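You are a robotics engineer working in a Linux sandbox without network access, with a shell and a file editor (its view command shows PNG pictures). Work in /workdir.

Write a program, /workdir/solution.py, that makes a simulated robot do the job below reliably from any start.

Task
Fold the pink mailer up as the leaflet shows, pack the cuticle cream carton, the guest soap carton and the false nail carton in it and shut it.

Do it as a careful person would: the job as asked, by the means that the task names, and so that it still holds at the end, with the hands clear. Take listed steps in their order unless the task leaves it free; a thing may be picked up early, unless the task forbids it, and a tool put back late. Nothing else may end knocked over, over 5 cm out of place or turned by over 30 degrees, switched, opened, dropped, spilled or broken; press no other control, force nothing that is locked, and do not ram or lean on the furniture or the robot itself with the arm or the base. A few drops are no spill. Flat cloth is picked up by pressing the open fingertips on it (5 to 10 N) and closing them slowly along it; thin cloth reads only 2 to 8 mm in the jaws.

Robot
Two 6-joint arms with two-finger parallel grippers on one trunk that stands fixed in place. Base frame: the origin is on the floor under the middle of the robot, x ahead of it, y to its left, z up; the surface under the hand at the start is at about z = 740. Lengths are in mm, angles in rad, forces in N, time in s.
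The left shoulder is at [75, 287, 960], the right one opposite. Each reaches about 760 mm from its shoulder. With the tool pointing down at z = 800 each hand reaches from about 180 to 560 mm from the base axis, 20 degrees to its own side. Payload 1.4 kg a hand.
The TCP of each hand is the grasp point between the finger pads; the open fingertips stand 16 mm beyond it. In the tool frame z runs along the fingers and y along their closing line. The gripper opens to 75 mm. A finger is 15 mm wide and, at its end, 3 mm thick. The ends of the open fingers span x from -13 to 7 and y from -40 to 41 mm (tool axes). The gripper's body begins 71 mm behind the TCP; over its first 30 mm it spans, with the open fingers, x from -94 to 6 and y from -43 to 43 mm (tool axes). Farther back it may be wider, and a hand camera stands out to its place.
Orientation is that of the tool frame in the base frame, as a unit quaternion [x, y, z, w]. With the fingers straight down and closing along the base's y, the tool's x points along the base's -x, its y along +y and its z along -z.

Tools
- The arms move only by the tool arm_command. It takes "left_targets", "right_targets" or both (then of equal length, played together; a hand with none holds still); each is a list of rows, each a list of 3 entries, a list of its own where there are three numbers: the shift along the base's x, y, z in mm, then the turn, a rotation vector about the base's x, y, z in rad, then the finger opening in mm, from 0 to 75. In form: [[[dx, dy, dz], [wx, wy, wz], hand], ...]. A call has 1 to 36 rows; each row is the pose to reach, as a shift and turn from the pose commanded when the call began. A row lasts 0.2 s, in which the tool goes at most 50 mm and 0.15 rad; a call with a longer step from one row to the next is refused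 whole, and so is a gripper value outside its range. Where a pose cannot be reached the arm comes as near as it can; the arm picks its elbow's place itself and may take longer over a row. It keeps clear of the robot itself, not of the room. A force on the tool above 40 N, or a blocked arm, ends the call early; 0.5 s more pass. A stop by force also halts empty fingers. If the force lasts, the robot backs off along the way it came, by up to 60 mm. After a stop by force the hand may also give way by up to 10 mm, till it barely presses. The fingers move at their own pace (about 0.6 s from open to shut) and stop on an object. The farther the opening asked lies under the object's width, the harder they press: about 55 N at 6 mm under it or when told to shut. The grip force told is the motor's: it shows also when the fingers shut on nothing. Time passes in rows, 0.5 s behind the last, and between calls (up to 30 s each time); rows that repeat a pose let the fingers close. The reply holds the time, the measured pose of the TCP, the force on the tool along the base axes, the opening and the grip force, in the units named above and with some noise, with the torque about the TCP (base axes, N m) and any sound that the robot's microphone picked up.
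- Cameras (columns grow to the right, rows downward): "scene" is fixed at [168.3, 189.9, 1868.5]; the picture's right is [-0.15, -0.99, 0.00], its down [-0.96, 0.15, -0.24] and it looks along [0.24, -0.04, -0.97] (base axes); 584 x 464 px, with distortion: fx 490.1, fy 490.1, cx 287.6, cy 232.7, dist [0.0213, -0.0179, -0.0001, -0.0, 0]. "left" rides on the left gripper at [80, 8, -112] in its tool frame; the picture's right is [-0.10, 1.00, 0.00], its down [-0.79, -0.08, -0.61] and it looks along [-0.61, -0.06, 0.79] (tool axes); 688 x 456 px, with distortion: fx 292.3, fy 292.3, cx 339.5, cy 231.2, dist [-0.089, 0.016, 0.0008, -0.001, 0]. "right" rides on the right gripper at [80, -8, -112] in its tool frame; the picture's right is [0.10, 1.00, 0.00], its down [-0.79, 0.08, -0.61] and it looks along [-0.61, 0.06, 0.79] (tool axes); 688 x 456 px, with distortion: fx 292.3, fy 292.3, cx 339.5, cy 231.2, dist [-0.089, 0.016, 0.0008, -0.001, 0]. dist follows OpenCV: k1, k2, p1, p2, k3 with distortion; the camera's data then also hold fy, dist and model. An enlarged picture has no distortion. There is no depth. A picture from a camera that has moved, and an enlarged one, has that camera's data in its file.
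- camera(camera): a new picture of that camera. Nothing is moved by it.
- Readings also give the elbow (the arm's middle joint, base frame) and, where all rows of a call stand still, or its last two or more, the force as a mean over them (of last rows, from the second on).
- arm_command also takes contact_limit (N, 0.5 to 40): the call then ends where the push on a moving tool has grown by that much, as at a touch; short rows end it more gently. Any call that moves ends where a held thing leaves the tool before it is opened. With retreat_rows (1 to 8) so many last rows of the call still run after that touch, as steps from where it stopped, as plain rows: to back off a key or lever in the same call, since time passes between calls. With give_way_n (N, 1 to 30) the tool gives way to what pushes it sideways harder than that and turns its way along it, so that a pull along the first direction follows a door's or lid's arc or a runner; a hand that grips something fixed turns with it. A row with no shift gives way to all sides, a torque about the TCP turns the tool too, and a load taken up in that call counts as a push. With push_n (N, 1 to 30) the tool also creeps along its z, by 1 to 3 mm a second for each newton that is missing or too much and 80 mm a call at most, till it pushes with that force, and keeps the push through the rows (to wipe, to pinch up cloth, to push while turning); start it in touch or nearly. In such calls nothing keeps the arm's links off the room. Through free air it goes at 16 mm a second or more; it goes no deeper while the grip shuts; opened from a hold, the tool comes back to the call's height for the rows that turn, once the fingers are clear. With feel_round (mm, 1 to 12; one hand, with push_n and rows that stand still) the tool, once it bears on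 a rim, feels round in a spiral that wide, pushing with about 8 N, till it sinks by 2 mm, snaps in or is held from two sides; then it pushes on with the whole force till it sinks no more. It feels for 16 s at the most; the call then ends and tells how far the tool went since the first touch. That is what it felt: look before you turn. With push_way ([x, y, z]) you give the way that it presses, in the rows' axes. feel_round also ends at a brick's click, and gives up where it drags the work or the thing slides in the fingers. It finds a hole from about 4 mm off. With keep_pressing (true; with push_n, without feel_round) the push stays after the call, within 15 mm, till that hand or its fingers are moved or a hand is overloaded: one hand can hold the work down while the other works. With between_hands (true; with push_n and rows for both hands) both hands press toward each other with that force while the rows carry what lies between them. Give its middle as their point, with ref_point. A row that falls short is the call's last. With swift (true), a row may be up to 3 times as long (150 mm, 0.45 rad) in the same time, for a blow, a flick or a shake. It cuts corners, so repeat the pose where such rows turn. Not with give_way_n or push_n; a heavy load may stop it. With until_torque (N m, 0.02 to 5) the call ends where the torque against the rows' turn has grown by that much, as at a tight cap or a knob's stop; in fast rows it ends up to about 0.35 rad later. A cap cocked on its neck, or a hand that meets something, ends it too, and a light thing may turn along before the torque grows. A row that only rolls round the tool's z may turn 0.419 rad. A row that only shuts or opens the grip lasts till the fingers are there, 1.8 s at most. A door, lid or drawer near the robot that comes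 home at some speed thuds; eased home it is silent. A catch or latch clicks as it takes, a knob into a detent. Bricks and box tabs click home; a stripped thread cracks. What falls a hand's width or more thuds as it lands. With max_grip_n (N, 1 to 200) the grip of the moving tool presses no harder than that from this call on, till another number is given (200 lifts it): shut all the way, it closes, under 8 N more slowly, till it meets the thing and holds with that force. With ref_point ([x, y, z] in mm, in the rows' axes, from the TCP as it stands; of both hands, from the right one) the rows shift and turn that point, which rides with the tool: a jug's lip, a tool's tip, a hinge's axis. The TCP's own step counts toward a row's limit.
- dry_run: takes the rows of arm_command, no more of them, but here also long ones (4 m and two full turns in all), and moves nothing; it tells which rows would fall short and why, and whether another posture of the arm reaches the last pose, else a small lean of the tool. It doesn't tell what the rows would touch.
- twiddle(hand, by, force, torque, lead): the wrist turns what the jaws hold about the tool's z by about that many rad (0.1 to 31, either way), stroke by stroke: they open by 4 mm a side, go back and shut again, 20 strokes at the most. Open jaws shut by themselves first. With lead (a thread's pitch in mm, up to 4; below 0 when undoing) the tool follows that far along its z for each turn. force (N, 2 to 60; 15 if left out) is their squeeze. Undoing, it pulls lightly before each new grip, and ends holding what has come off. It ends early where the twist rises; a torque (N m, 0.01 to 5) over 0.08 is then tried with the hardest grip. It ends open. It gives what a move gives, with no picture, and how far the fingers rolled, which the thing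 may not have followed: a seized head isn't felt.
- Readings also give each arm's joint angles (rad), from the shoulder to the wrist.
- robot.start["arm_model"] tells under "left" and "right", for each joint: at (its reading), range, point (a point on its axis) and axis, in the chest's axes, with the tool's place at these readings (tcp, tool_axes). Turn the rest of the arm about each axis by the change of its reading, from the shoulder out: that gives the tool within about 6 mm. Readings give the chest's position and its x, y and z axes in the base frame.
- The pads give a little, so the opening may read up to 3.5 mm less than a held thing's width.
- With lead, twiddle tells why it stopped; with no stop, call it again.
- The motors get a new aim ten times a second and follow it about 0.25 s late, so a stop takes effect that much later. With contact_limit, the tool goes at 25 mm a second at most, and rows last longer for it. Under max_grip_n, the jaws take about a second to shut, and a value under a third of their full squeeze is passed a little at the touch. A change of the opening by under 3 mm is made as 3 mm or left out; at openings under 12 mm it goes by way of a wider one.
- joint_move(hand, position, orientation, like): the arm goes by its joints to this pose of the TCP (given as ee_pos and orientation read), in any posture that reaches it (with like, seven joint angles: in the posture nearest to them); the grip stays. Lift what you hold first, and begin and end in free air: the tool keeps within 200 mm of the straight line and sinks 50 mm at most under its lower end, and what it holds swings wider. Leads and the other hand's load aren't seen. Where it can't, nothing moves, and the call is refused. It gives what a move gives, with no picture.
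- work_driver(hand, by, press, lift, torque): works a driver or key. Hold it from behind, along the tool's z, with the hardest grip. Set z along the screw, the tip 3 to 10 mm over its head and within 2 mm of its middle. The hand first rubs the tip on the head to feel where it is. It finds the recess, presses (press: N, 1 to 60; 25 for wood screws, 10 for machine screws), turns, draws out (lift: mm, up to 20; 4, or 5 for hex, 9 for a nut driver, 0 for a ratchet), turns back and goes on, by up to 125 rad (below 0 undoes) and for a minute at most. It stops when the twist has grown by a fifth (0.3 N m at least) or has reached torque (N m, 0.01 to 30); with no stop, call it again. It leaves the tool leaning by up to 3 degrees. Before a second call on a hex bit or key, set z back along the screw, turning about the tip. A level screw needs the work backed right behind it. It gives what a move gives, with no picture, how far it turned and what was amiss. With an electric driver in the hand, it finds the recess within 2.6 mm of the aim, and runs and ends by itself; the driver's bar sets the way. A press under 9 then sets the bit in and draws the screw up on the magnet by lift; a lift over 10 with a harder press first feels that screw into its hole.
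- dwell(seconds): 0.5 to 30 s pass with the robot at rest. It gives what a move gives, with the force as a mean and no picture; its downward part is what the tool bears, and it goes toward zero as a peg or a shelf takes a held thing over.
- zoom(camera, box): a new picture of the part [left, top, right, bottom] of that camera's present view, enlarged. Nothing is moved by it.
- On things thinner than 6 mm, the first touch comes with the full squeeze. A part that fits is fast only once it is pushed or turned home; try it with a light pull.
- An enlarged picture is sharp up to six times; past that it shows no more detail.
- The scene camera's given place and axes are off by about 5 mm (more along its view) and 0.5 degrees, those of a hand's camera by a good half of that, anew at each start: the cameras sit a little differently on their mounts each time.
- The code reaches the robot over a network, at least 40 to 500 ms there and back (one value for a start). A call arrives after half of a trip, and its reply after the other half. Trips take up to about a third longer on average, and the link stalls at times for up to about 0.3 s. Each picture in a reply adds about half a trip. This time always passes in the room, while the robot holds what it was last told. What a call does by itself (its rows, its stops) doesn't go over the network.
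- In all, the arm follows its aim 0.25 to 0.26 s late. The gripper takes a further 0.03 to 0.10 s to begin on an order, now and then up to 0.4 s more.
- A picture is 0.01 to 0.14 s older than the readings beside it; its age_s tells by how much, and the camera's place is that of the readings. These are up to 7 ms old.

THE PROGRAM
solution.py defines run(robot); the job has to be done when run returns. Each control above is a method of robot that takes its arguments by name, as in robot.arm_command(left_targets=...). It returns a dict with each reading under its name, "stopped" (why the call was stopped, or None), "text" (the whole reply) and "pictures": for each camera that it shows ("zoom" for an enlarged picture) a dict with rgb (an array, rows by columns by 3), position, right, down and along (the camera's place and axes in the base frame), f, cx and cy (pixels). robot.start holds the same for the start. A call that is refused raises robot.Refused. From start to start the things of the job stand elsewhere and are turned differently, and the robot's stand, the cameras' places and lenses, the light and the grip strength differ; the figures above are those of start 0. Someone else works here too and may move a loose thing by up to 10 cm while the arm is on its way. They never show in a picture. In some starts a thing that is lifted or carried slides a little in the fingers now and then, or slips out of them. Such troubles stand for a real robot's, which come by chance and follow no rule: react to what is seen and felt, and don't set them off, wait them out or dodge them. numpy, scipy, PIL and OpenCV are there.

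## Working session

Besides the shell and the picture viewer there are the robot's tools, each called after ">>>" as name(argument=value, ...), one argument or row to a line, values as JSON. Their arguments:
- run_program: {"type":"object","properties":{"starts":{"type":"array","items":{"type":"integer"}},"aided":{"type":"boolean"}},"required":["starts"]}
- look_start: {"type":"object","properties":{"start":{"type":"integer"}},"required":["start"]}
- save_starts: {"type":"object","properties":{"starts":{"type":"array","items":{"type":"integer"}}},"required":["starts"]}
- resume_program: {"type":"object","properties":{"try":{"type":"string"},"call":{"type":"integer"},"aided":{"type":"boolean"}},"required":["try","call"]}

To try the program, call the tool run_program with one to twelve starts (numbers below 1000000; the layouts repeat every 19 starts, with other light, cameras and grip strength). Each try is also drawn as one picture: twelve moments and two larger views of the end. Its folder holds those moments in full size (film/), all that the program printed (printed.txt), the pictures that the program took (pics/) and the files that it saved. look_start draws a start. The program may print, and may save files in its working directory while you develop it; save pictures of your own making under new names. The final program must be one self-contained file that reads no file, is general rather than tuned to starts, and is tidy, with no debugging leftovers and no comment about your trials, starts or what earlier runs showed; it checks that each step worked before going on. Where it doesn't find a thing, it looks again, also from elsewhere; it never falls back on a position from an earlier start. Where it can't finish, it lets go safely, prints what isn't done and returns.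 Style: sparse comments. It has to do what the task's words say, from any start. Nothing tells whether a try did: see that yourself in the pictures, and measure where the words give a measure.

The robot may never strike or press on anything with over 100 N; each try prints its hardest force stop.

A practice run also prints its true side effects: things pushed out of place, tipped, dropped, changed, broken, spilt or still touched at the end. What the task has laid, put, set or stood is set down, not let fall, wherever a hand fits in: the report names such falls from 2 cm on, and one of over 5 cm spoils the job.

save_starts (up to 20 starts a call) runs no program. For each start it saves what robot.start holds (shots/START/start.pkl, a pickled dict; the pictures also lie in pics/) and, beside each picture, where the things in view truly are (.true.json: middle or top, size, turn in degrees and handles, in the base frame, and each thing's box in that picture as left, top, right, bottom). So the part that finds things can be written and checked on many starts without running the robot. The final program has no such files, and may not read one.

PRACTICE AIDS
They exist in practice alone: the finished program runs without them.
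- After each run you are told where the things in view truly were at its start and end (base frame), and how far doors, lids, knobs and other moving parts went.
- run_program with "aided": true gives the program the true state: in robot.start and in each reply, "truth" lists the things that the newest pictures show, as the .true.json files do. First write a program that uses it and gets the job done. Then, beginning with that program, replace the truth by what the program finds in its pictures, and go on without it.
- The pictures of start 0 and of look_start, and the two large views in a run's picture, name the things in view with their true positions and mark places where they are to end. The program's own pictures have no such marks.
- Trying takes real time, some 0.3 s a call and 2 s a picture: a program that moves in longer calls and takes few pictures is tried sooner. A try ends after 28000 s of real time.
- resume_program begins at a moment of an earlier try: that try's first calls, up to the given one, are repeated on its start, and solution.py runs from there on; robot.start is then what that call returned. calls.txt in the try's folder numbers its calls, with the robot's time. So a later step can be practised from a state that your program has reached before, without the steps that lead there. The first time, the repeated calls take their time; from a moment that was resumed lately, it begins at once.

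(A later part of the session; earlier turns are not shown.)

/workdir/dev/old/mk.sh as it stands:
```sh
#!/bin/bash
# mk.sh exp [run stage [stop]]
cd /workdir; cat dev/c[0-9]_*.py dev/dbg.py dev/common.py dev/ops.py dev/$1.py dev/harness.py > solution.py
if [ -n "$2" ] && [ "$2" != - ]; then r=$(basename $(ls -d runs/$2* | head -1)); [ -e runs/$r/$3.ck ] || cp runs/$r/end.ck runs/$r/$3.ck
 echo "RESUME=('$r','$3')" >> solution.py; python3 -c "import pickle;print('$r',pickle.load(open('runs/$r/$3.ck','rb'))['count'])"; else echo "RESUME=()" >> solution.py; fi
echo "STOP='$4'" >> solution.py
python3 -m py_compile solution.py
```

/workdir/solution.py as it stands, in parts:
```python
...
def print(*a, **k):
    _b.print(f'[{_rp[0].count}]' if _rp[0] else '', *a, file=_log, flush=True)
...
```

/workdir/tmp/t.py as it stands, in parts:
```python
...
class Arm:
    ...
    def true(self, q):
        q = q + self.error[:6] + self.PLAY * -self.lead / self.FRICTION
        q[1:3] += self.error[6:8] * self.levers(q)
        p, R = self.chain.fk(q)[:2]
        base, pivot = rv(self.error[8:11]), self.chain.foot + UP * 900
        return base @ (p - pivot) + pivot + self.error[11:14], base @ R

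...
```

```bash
        sweep(self.left, Arc((51.5, 100), X, 149, 280), -1, self['back'] + 0.6 * self['lid'], 142, 65,
              ((30, 90), (0, 5)), ((40, 80), (75, 30)), 20, 13)
        self.expect(10, back=72)
        self.doubt(3, lid=6, wingL=5, bearL=8, bearR=8)
        self.survey(self.left, 'back', 'lid')

    def force_back(self):
        """The fingertip bends the back wall over while the gripper's body bears the lid along."""
        def pose(angle, newtons):
            tip = arc.at(min(angle, 122), 0, 4)
            if angle > 122:
                tip[0] = max(51.5 + (tip[2] + up) / np.tan(np.radians(angle)) + half
                             for up, half in ((0, 4), (89, 54), (160, 48)))
            return Pose(tip, aimed(90, -10), force=arc.way(angle + 90) * newtons)

        self.hold_flap()
        hand, arc, start = self.left, Arc((51.5, 15), X, 52), min(self['back'], 76)
        hand.approach(pose(start - 4, 0).but(Y * 170))
        hand.move(pose(start - 4, 0))
        hand.move(*(pose(a, 3 * ramp(a, start, 122)) for a in np.linspace(start, 122, 10)), speed=12)
        overbend(hand, pose, ((140, 8), (150, 14), (157, 18), (162, 20), (166, 20), (169, 20)))
        hand.leave(vec(10, 0, 50), vec(10, 180, 50), speed=35)
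        self.expect(7, back=88, bearL=-41, bearR=-41)
        self.doubt(4, lid=4, wingL=3, wingR=3)
        self.survey(hand, 'back', 'lid')

    def next_front(self):
        if self['front'] < 83:
            return (self.peel_front if self['front'] < 7 else self.force_front),

    def force_front(self):
        def pose(angle, newtons):
            return Pose(arc.at(angle, 11), arc.aimed(1, np.interp(angle, (80, 140), (10, 20))), 28, 1,
                        arc.way(angle + 90) * newtons)

        self.hold_flap()
        hand, arc = self.left, Arc((-51.5, -55), -X, 62.1, 300)
        sweep(hand, arc, 1, self['front'], 142, 142, ((20, 90, 170), (3, 12, 20)), ((30, 70), (75, 28)), 11)
        overbend(hand, pose, ((150, 8), (156, 12), (161, 14), (165, 14), (168, 14)))
        hand.leave(UP * 50 - X * 8)
        self.expect(7, front=88, fearL=-41, fearR=-41)
        self.doubt(4)
        self.survey(hand, 'front')

    def steady(self, s, site=(355, 235, 15), lean=0):
        """Has one hand hold the mailer for work on a side; gives the other hand."""
        if s < 0:
            self.carry(self.clear_of_tray(*site, 238))
            return self.right
        self.lay(self.flat_site(), 30, 8)
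        self.right.hold(Pose((-15, -54, BOARD), aimed(90, 39)), 34)
        self.right.move(self.right.goal.but(R=aimed(90, 39, lean)), speed=3)
        return self.left

    def next_side(self, s):
        outer, top, inner = (self[name + SIDE[s]] for name in ('outer', 'top', 'inner'))
        if s in self.locked:
            return None
        if outer > 15:
            return (self.lock_side if top + inner > 25 else self.raise_side), s
        for wall in ('back', 'front')[::s]:
            if self[wall[0] + 'ear' + SIDE[s]] < 79:
                return self.tuck_ear, s, wall
        if s > 0 and self['front'] < 87:
            return self.right_front,
        if s > 0 and self['back'] < 86:
            return self.right_back,
        return (self.peel_side if inner + top < 5 else self.raise_side), s

    def tuck_ear(self, s, wall):
        """Pushes an ear in from behind, nearly flat against its wall, so that it springs back square."""
        ear, end = wall[0] + 'ear' + SIDE[s], 1 if wall == 'back' else -1

        def aim(angle):
            if wall == 'back':
                return rz(s * 30 * ramp(angle, 60, 150)) @ turn(-s * X, 56) @ aimed(0, 23)
            if s > 0:
                return aimed(90, -30, 13 * ramp(angle, 120, 165))
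            return aimed(*vec(-30, 22, 48) + ramp(angle, 40, 150) * vec(13, -22, 12))

        def pose(angle, share):
            def at(z):
                return self.on(ear, end * 71, s * (85 + np.interp(angle, (0, 40, 120, 160), (37, 33, 33, 36))), z,
                               **{wall: lean - 4 * ramp(angle, 100, 160), ear: angle})
            tip = at(-6.5)
            if angle < 0:
                tip[1] = s * max(s * tip[1], 108)
            return Pose(tip, aim(angle), force=(at(1) - at(0)) * 2.6 * share)

        hand = self.steady(s, (355, 235, 15) if wall == 'back' else (398, 225, 28), 11.5 * end)
        lean, start, out = min(self[wall], 90) - 2, min(self[ear] - 19, 10), s * Y * 40
        first = pose(start, 0).but(X * end * 16)
        hand.approach(first.but(out * 1.2 + UP * 30))
        hand.move(first.but(out * 0.8), first.but(out * 0.4), first, first, speed=15)
        hand.settle()
        hand.track([pose(a, ramp(a, start + 14, start + 28)) for a in (*np.linspace(start, 164, 22), 164, 164)], 8)
        hand.move(*(pose(a, ramp(a, 90, 170)) for a in np.linspace(164, 70, 8)), pose(70, 0).but(out * 1.5), speed=10)
        self.expect(12, **{ear: 88})
        self.doubt(2, **{wall: 4})
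        self.survey(hand, ear, wall)

    def right_front(self):
        hand = self.steady(1)
        first = Pose((-85, 50, 52), aimed(90, -15))
        hand.approach(first.but(UP * 40))
        hand.move(first, first)
        hand.settle()
        hand.track([first.but(X * (d + 1.5 * self.attempt), force=X) for d in (20, 26, 29, 29)], 6, 1, 10)
        hand.move(first, first.but(Y * 40 + UP * 30), speed=12)
        self.expect(4, front=91)
        self.survey(hand, 'front')

    def right_back(self):
        hand = self.steady(1)
        first = Pose((98, 108, 105), aimed(0, 15, -40))
        hand.approach(first.but(Y * 70 + UP * 40))
        hand.move(first, first)
        hand.settle()
        hand.track([first.but(-X * (d + 2.5 * self.attempt)) for d in (14, 22, 28, 28)], 6, 1, 10)
        hand.move(first.but(-X * 15), first.but(vec(-15, 70, 40)), speed=8)
        self.expect(4, back=89)
        self.doubt(lid=3, wingL=3)
        self.survey(hand, 'back', 'lid')

    def peel_side(self, s):
        hand = self.steady(s)
        peel(hand, Arc((-20 if s > 0 else -12, s * 153), s * Y, 65.4), s, (22, 31), 4, 7, 22 if s > 0 else 28)
        self.expect(5, **{'inner' + SIDE[s]: 9})
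        self.doubt(2)
        self.survey(hand, 'inner' + SIDE[s])

    def raise_side(self, s):
        hand, side = self.steady(s), SIDE[s]
        lift_side(hand, s, np.clip(self['inner' + side] + self['top' + side], 6, 14))
        self.expect(8, **{'outer' + side: 42, 'top' + side: 28})
        self.expect(2, **{'inner' + side: 14})
        self.doubt(2)
        self.survey(hand, 'outer' + side, 'top' + side)

    def lock_side(self, s):
        hand, names = self.steady(s), [name + SIDE[s] for name in ('outer', 'top', 'inner')]
        clicks = self.arms.clicks
        if self[names[0]] < 80:
            roll_side(hand, s, *(self[name] for name in names))
        else:
            hand.approach(side_pose(s, (80, 85), 0, 29, 0))
        seat_side(hand, s)
        self.seen[[3 + BLANK.index[name] for name in names]] = 52, 55, 60
        self.expect(2, **dict(zip(names, (90, 94, 86))))
        self.doubt(2, front=2, back=2)
        self.survey(hand, *names[:2])
        if self.arms.clicks > clicks and self[names[0]] > 84:
            self.locked.add(s)
            self.fix(**dict(zip(names, (90, 94.5, 85.5))), **{end + 'ear' + SIDE[s]: 89.5 for end in 'fb'})

    def box_site(self):
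        return self.clear_of_tray(345, 145, -10, 115)

    def packed(self, carton):
        low, high = np.percentile(self.local(carton.corners()), (0, 100), axis=0)
        return (low[:2] > (-40, -76)).all() and (high < (56, 76, 58)).all()

    def next_pack(self, i):
        return None if self.packed(self.cartons[i]) else (self.pack, i)

    def grasp(self, carton):
        """A pose with the open fingers astride a lying carton."""
        tip = carton.p - UP * (carton.size[2] / 2 - 4.5)
        poses = [self.unplaced(Pose(tip, aimed(bearing(carton.R[:, 0]) + flip, ahead), carton.size[1:].max() + 16))
                 for ahead in (25, 15, 5) for flip in (0, 180)]
        for pose in poses:
            placed = self.right.placed(pose)
            if self.right.reaches(pose, pose.but(UP * 45)) and Room(self.right).gaps(
                    self.right.arm.joints(placed), pose.grip)[[0, 2]].min() > -3:
                return self.unplaced(placed).resting()
        raise Failed(f'the {carton.name} cannot be grasped where it lies')

    def pick(self, carton):
        """Takes the carton up; gives its place and axes in the tool frame."""
        hand = self.right
        for _ in range(4):
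            hand.go(self.grasp(carton).but(UP * 45))
            hand.settle()
            before = carton.p
            if not carton.locate(self.view('right')):
                self.seek(carton)
            elif norm(carton.p - before) < 15:
                break
        else:
            raise Failed(f'the {carton.name} does not stay in its place')
        pose = self.grasp(carton)
        hand.move(pose.but(UP * 25), pose.but(UP * 25))
        hand.settle()
        hand.move(pose, pose, speed=10)
        hand.move(*[pose.but(grip=0)] * 8, max_grip_n=10)
        if abs(hand.arm.opening - carton.size[2]) < abs(hand.arm.opening - carton.size[1]):
            carton.size[1:] = carton.size[:0:-1].copy()
        if abs(hand.arm.opening + 1 - carton.size[1]) > 5:
            raise Failed(f'the grasp has missed the {carton.name}')
        at = hand.arm.now()
        hand.move(pose.but(UP * 40, grip=0), speed=20)
        along = unit(np.cross(at.R[:, 1], UP))
        axes = np.c_[along, at.R[:, 1], np.cross(along, at.R[:, 1])]
        return (carton.p - at.tip) @ at.R * (1, 0, 1), at.R.T @ axes

    def pack(self, i):
        hand, carton = self.right, self.cartons[i]
        if self.off(self.box_site(), 25, 8):
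            self.carry(self.box_site())
        self.left.park()
        try:
            p, R = self.pick(carton)
            spot = Pose((-4, (0, -38, 32)[i], 85), aimed(90, 25))
            hand.go(spot, load=True)
            hand.settle()
            view, at = self.look(hand)[0], hand.arm.now()
            carton.p, carton.R = at.tip + at.R @ p, at.R @ R
            if hand.arm.opening < 10 or not carton.follow(view, held=True):
                raise Failed(f'the {carton.name} has slipped out')
            self.set_down(carton, spot, (carton.p - at.tip) @ at.R, at.R.T @ carton.R)
            if i == 0:
                self.shove(carton)
        except Failed:
            self.put_back(carton)
            raise
        hand.go(Pose((-25, 0, 150), aimed(90, 12), 40))
        view = self.look(hand)[0]
        if not carton.follow(view) and not carton.locate(view):
            self.seek(carton)

    def set_down(self, carton, spot, p, R):
        """Lowers the held carton onto the floor at a spot, or onto what lies there."""
        corners = carton.corners(spot.R @ p, spot.R @ R)
        low, high = corners.min(0), corners.max(0)
        ground = BOARD
        for other in self.cartons:
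            box = self.local(other.corners())
            gap = abs(box.mean(0) - spot.tip) - (np.ptp(box, axis=0) + high - low) / 2
            if other is not carton and gap[:2].max() < -4:
                ground = max(ground, box[:, 2].max())
        middle = (low + high) / 2
        down = spot.but(tip=(*(spot.tip - middle)[:2], ground + max(0.5 - low[2], 4)))
        hand = self.right
        hand.move(*[down.but(UP * 70)] * 2)
        hand.move(*[down.but(UP * 22)] * 2, speed=12)
        hand.settle()
        hand.move(down, down, speed=4)
        carton.p = self.point(vec(*spot.tip[:2], ground + carton.size[2] / 2))
        carton.R = rz(self.place[2] + 90)
        down = down.but(grip=carton.size[1] + 6)
        hand.move(*[down] * 4, down.but(UP * 30), speed=10)

    def shove(self, carton):
        """Slides a carton against the back wall, where the fingers cannot set it down."""
        hand, half = self.right, carton.size[1] / 2
        first = Pose((-15 - half, 0, BOARD + 7), aimed(90, 25, 8))
        last = Pose((44 - 2 * half, 0, BOARD + 7), aimed(90, 25, -14))
        hand.move(*[hand.goal.but(grip=0)] * 2, first.but(UP * 25), first, speed=10)
        hand.track([first.toward(last, share) for share in (0.3, 0.6, 0.85, 1, 1)], 8, 1)
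        hand.move(last.but(vec(-12, 0, 10)), Pose((-4, 0, 80), aimed(90, 25)), speed=20)
        carton.p = self.point(vec(49 - half, 0, BOARD + carton.size[2] / 2))

    def put_back(self, carton):
        """After a failed move, lowers a carton that is still held before letting go, and looks for it."""
        hand = self.right
        if hand.arm.goal.grip == 0 and hand.arm.opening > 10:
            at = hand.now().but(grip=0)
            try:
                hand.move(at.but(tip=(*at.tip[:2], 6)), speed=5, contact_limit=8)
            except Blocked:
                pass
            hand.move(*[hand.now().but(grip=hand.arm.opening + 8)] * 4)
        hand.leave(UP * 70)
        hand.arm.trail = []
        self.seek(carton)

    def next_shut(self):
        if self['lid'] > 86:
            return None
        if self['wingR'] < 82:
            return self.fold_wing, -1
        if self['flap'] < 45:
            return self.fold_flap,
        return (self.fold_wing, 1) if self['wingL'] < 82 else (self.shut,)

    def hold_box(self, s):
        """Has one hand hold the box where it leaves the lid to the other; gives that one."""
        if s < 0 or self.off(self.box_site(), 25, 8):
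            self.carry(self.box_site())
        if s > 0 and not self.right.pinching:
            self.left.park()
            self.right.pinch(Pose((-51.5, -5, 24), aimed(90, 25, 2), 22), 30, (0, 6))
            self.right.move(self.right.now().but(grip=0, force=(2, 0, -20)))
        return self.left if s > 0 else self.right

    def fold_wing(self, s):
        """Forks a wing, folds it and pinches it flat against the lid, so that it springs back square."""
        hand, wing, R = self.hold_box(s), 'wing' + SIDE[s], aimed(90, -47 if s > 0 else 66)

        def pose(angle):
            def at(z):
                give = (14 if s > 0 else 6) * np.interp(angle, (-10, 25, 70, 120), (0, 1, 1, 0))
                return self.on(wing, 160.7, s * 111, z, lid=self['lid'] + give, **{wing: angle})
            return Pose(at(-4.5), R, 38, 1, (at(1) - at(0)) * 4 * ramp(angle, 0, 25))

        out = s * Y * 50
        hand.approach(pose(-25).but(out * 1.5 + UP * 30))
        hand.move(pose(-25).but(out), pose(-25), pose(-25), speed=15)
        hand.settle()
        for start, end in ((-10, 60), (70, 135)):
            hand.track([pose(a) for a in np.linspace(start, end, 8)], 8)
        flat = Pose(self.on('lid', 160.7, s * 45, 2), R)
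        hand.move(flat.but(grip=24), *[flat] * 5, speed=5, max_grip_n=15)
        hand.move(flat.but(grip=22), flat.but(out * 0.3 - X * 8, grip=36), flat.but(out * 1.1 - X * 8, grip=38),
                  flat.but(out * 2.4, grip=38), speed=8)
        self.expect(10, **{wing: 90})
        self.doubt(2, lid=5)
        self.survey(hand, wing, 'lid')

    def fold_flap(self):
        """Pinches the tuck flap from the side and rolls it forward; the lid leans back as it does."""
        hand = self.hold_box(-1)

        def pose(angle, lid, grip=0, back=0, push=0.0):
            R = turn(-Y, angle + lid) @ aimed(90, 30)
            tip = self.on('flap', 246.2, -30, 0, flap=angle, lid=lid) - R[:, 2] * back
            return Pose(tip, R, grip, 0, vec(4, 0, -1) * push)

        hand.approach(pose(self['flap'], self['lid'], 50, 45).but(-Y * 40))
        start = vec(self['flap'], self['lid'])
        hand.move(pose(*start, 50, 45), pose(*start, 50), *[pose(*start)] * 7, speed=15, max_grip_n=25)
        hand.track([pose(a, lid, push=ramp(a, 0, 40)) for a, lid in np.linspace(start, (112, -40), 13)[1:]], 10, 3)
        hand.move(*(pose(a, lid, push=a > 70) for a, lid in np.linspace((112, -40), (62, -18), 6)),
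                  *[pose(62, -18, 40)] * 3, pose(62, -18, 40, 50), speed=15)
        self.expect(8, flap=59, lid=-16)
        self.doubt(2, wingR=3)
        self.survey(hand, 'flap', 'lid')

    def shut(self):
        """With one finger on the flap and one on the lid, leads flap and wings in and presses the lid down."""
        def fork(lid, flap, share=1.0, gap=0):
            def at(panel, x, z):
                return self.on(panel, x, -10, z, lid=lid, flap=flap)
            R = turn(-Y, 34 * ramp(lid, 20, 70)) @ aimed(90, 34)
            tip, normal = at('flap', 244.2, -1.4 - 3 * ramp(flap + lid, 125, 90)), at('lid', 190, 1) - at('lid', 190, 0)
            grip = (tip - at('lid', 190, -1.4 - gap)) @ normal / (R[:, 1] @ normal)
            push = 2.8 * normal * (gap == 0) + 3 * (at('flap', 230, 1) - at('flap', 230, 0))
            return Pose(tip, R, min(grip, 75), 1, share * push)

        def press(lid, newtons):
            def at(z):
                return self.on('lid', 184.2, -10, z, lid=lid)
            return Pose(at(-2.4), turn(-Y, 30 * ramp(lid, 76, 66)) @ aimed(90, 34), 38 + 14 * ramp(lid, 66, 72), -1,
                        (at(1) - at(0)) * newtons)

        if self.off(self.box_site(), 25, 8):
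            self.carry(self.box_site())
        self.left.hold(Pose((-5, 86, 66), aimed(0, 12, -33)), 22)
        hand, lid, flap = self.right, self['lid'], self['flap']
        first = fork(lid, flap, 0, 8)
        hand.approach(first.but(-first.R[:, 2] * 35))
        hand.move(first, speed=10)
        hand.track([fork(lid + k * max(-lid, 0), flap + k * (112 - flap), k, 4) for k in np.linspace(0.15, 1, 6)], 8)
        way = (10, 115), (20, 116), (30, 117), (40, 118), (50, 118), (57, 118), (62, 117), (66, 115)
        for part in (way[:3], way[3:6], way[6:]):
            hand.track([fork(*angles) for angles in part if angles[0] > lid], 8, 1)
        hand.move(press(67, 3), press(72, 3), press(76, 3), speed=5)
        hand.move(press(82, 3).resting(), press(88, 4).resting(), speed=5)
        hand.move(press(91, 10), press(91, 10), speed=5)
        hand.leave(UP * 10, vec(0, -100, 60), speed=8)
        self.left.park()
        self.seen[[3 + BLANK.index[name] for name in ('lid', 'flap')]] = 30, 60
        self.expect(4, lid=90, flap=90)
        self.doubt(3)
        self.survey(hand, 'lid')


def run(robot):
    job = Job(robot)
    try:
        job.work()
    except Failed as trouble:
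        print(f'Stopped: {trouble}. Not done: {"; ".join(step[0] for step in job.steps)}.')
    job.clear()
P
python3 - <<'P'
s=open('/workdir/dev/c3_world.py').read()
s=s.replace('''    def view(self, camera,''','''    def fix(self, **angles):
        """Sets hinges that can no longer move."""
        for name, angle in angles.items():
            i = 3 + BLANK.index[name]
            self.x[i] = self.seen[i] = angle
            self.C[i], self.C[:, i] = 0, 0

    def view(self, camera,''')
open('/workdir/dev/c3_world.py','w').write(s)
P
cat dev/c[0-9]_*.py | wc; cat dev/c[0-9]_*.py > tmp/t.py; python3 -m pyflakes tmp/t.py 2>&1 | head; python3 -m py_compile tmp/t.py
```

```text
   1891   10788   89132
python3.13: No module named pyflakes
```

```bash
cd /workdir && wc -l dev/c[0-9]_*.py && tail -12 dev/c8_job.py && python3 - <<'P'
import pickle
st=pickle.load(open('/workdir/shots/0/start.pkl','rb'))
print([k for k in st]); print(st['text'][:300] if 'text' in st else '')
import json
for t in json.load(open('/workdir/shots/0/pics/000_scene.true.json'))['things'][:6]: print(t)
P
```

```text
   76 dev/c0_base.py
  256 dev/c1_arm.py
  203 dev/c2_blank.py
  230 dev/c3_world.py
   86 dev/c4_room.py
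   72 dev/c5_carton.py
  318 dev/c6_bench.py
  151 dev/c7_strokes.py
  499 dev/c8_job.py
 1891 total
        self.expect(4, lid=90, flap=90)
        self.doubt(3)
        self.survey(hand, 'lid')


def run(robot):
    job = Job(robot)
    try:
        job.work()
    except Failed as trouble:
        print(f'Stopped: {trouble}. Not done: {"; ".join(step[0] for step in job.steps)}.')
    job.clear()
['stopped', 'text', 'time_s', 'left_ee_pos', 'left_orientation', 'left_contact_force', 'left_ft_torque', 'left_opening', 'left_grasp_force', 'left_joint angles', 'left_elbow', 'right_ee_pos', 'right_orientation', 'right_contact_force', 'right_ft_torque', 'right_opening', 'right_grasp_force', 'right_joint angles', 'right_elbow', 'chest position', 'chest axes', 'pictures', 'arm_model']
time_s: 0.0
left_ee_pos: [256.3, 97.7, 1011.1]
left_orientation: [0.004, 1.0, -0.003, 0.004]
left_contact_force: [0.4, -0.6, -0.2]
left_ft_torque: [0.02, -0.04, -0.01]
left_opening: 74.9
left_grasp_force: 0.0
left_joint angles: [0.7, 0.159, 0.0, 1.529, 1.447, 1.571, 0.693]
left_elbow: [107.1, 260.2,
{'name': 'pink mailer', 'centre': [381.0, 204.0, 741.0], 'size': [176.0, 103.0, 3.0], 'yaw': -89.0, 'tilt': 0, 'foot_top_z': [740.0, 743.0], 'box': [225, 234, 301, 290]}
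{'name': 'cuticle cream carton', 'centre': [433.0, -132.0, 753.0], 'size': [90.0, 26.0, 18.0], 'yaw': 134.0, 'tilt': 0, 'foot_top_z': [744.0, 762.0], 'box': [386, 201, 411, 237]}
{'name': 'pink mailer', 'top': [385.0, 204.0, 743.0], 'size': [132.0, 76.0], 'yaw': -89.0}
{'name': 'guest soap carton', 'centre': [389.0, -173.0, 752.0], 'size': [56.0, 36.0, 17.0], 'yaw': 134.0, 'tilt': 0, 'foot_top_z': [744.0, 761.0], 'box': [409, 219, 432, 243]}
{'name': 'false nail carton', 'centre': [344.0, -216.0, 752.0], 'size': [75.0, 34.0, 16.0], 'yaw': 134.0, 'tilt': 0, 'foot_top_z': [744.0, 760.0], 'box': [429, 238, 460, 266]}
{'name': 'gift tray', 'centre': [389.0, -173.0, 746.0], 'size': [160.0, 200.0, 12.0], 'yaw': 134.0, 'tilt': 0, 'foot_top_z': [740.0, 752.0], 'box': [370, 186, 466, 284]}
```

```bash
cd /workdir; ls; ls dev dev/old tmp | head -120; wc -l dev/c*.py
```

```text
__pycache__
dev
pics
runs
shots
solution.py
start0
tmp
dev:
c0_base.py
c1_arm.py
c2_blank.py
c3_world.py
c4_room.py
c5_carton.py
c6_bench.py
c7_strokes.py
c8_job.py
lg.sh
mk.sh
mont.py
old
pv.sh
tr.sh

dev/old:
c0_base.py
c1_arm.py
c2_blank.py
c3_world.py
c4_room.py
common.py
dbg.py
e1.py
e10.py
e11.py
e12.py
e13.py
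e14.py
e15.py
e16.py
e17.py
e18.py
e19.py
e2.py
e20.py
e21.py
e22.py
e23.py
e24.py
e25.py
e26.py
e27.py
e28.py
e29.py
e29_085.py
e3.py
e30.py
e4.py
e5.py
e6.py
e7.py
e8.py
e9.py
harness.py
lib0.py
mk.sh
model.py
ops.py
ops_085.py
replay.py

tmp:
__pycache__
a.png
a0.png
a1.png
a2.png
a3.png
a4.png
b0.png
b1.png
b2.png
b3.png
b4.png
bearL050.png
bearL140.png
bearLz.png
c0.png
c1.png
c2.png
c3.png
c4.png
cal.pkl
cal.py
cal2.py
chk.py
clear.py
col.py
d0.png
d1.png
d2.png
d3.png
dry.py
dry2.py
dry3.py
dry4.py
dryS.pkl
e.png
fearL050.png
fearL140.png
fearLz.png
fr.py
geo.py
k1.py
load.py
log.txt
maps.py
p0.png
p1.png
p2.png
peel20.png
peel22.png
peel31.png
peel36.png
r1.py
r2.py
r3.py
   76 dev/c0_base.py
  256 dev/c1_arm.py
  203 dev/c2_blank.py
  230 dev/c3_world.py
   86 dev/c4_room.py
   72 dev/c5_carton.py
  318 dev/c6_bench.py
  151 dev/c7_strokes.py
  499 dev/c8_job.py
 1891 total
```

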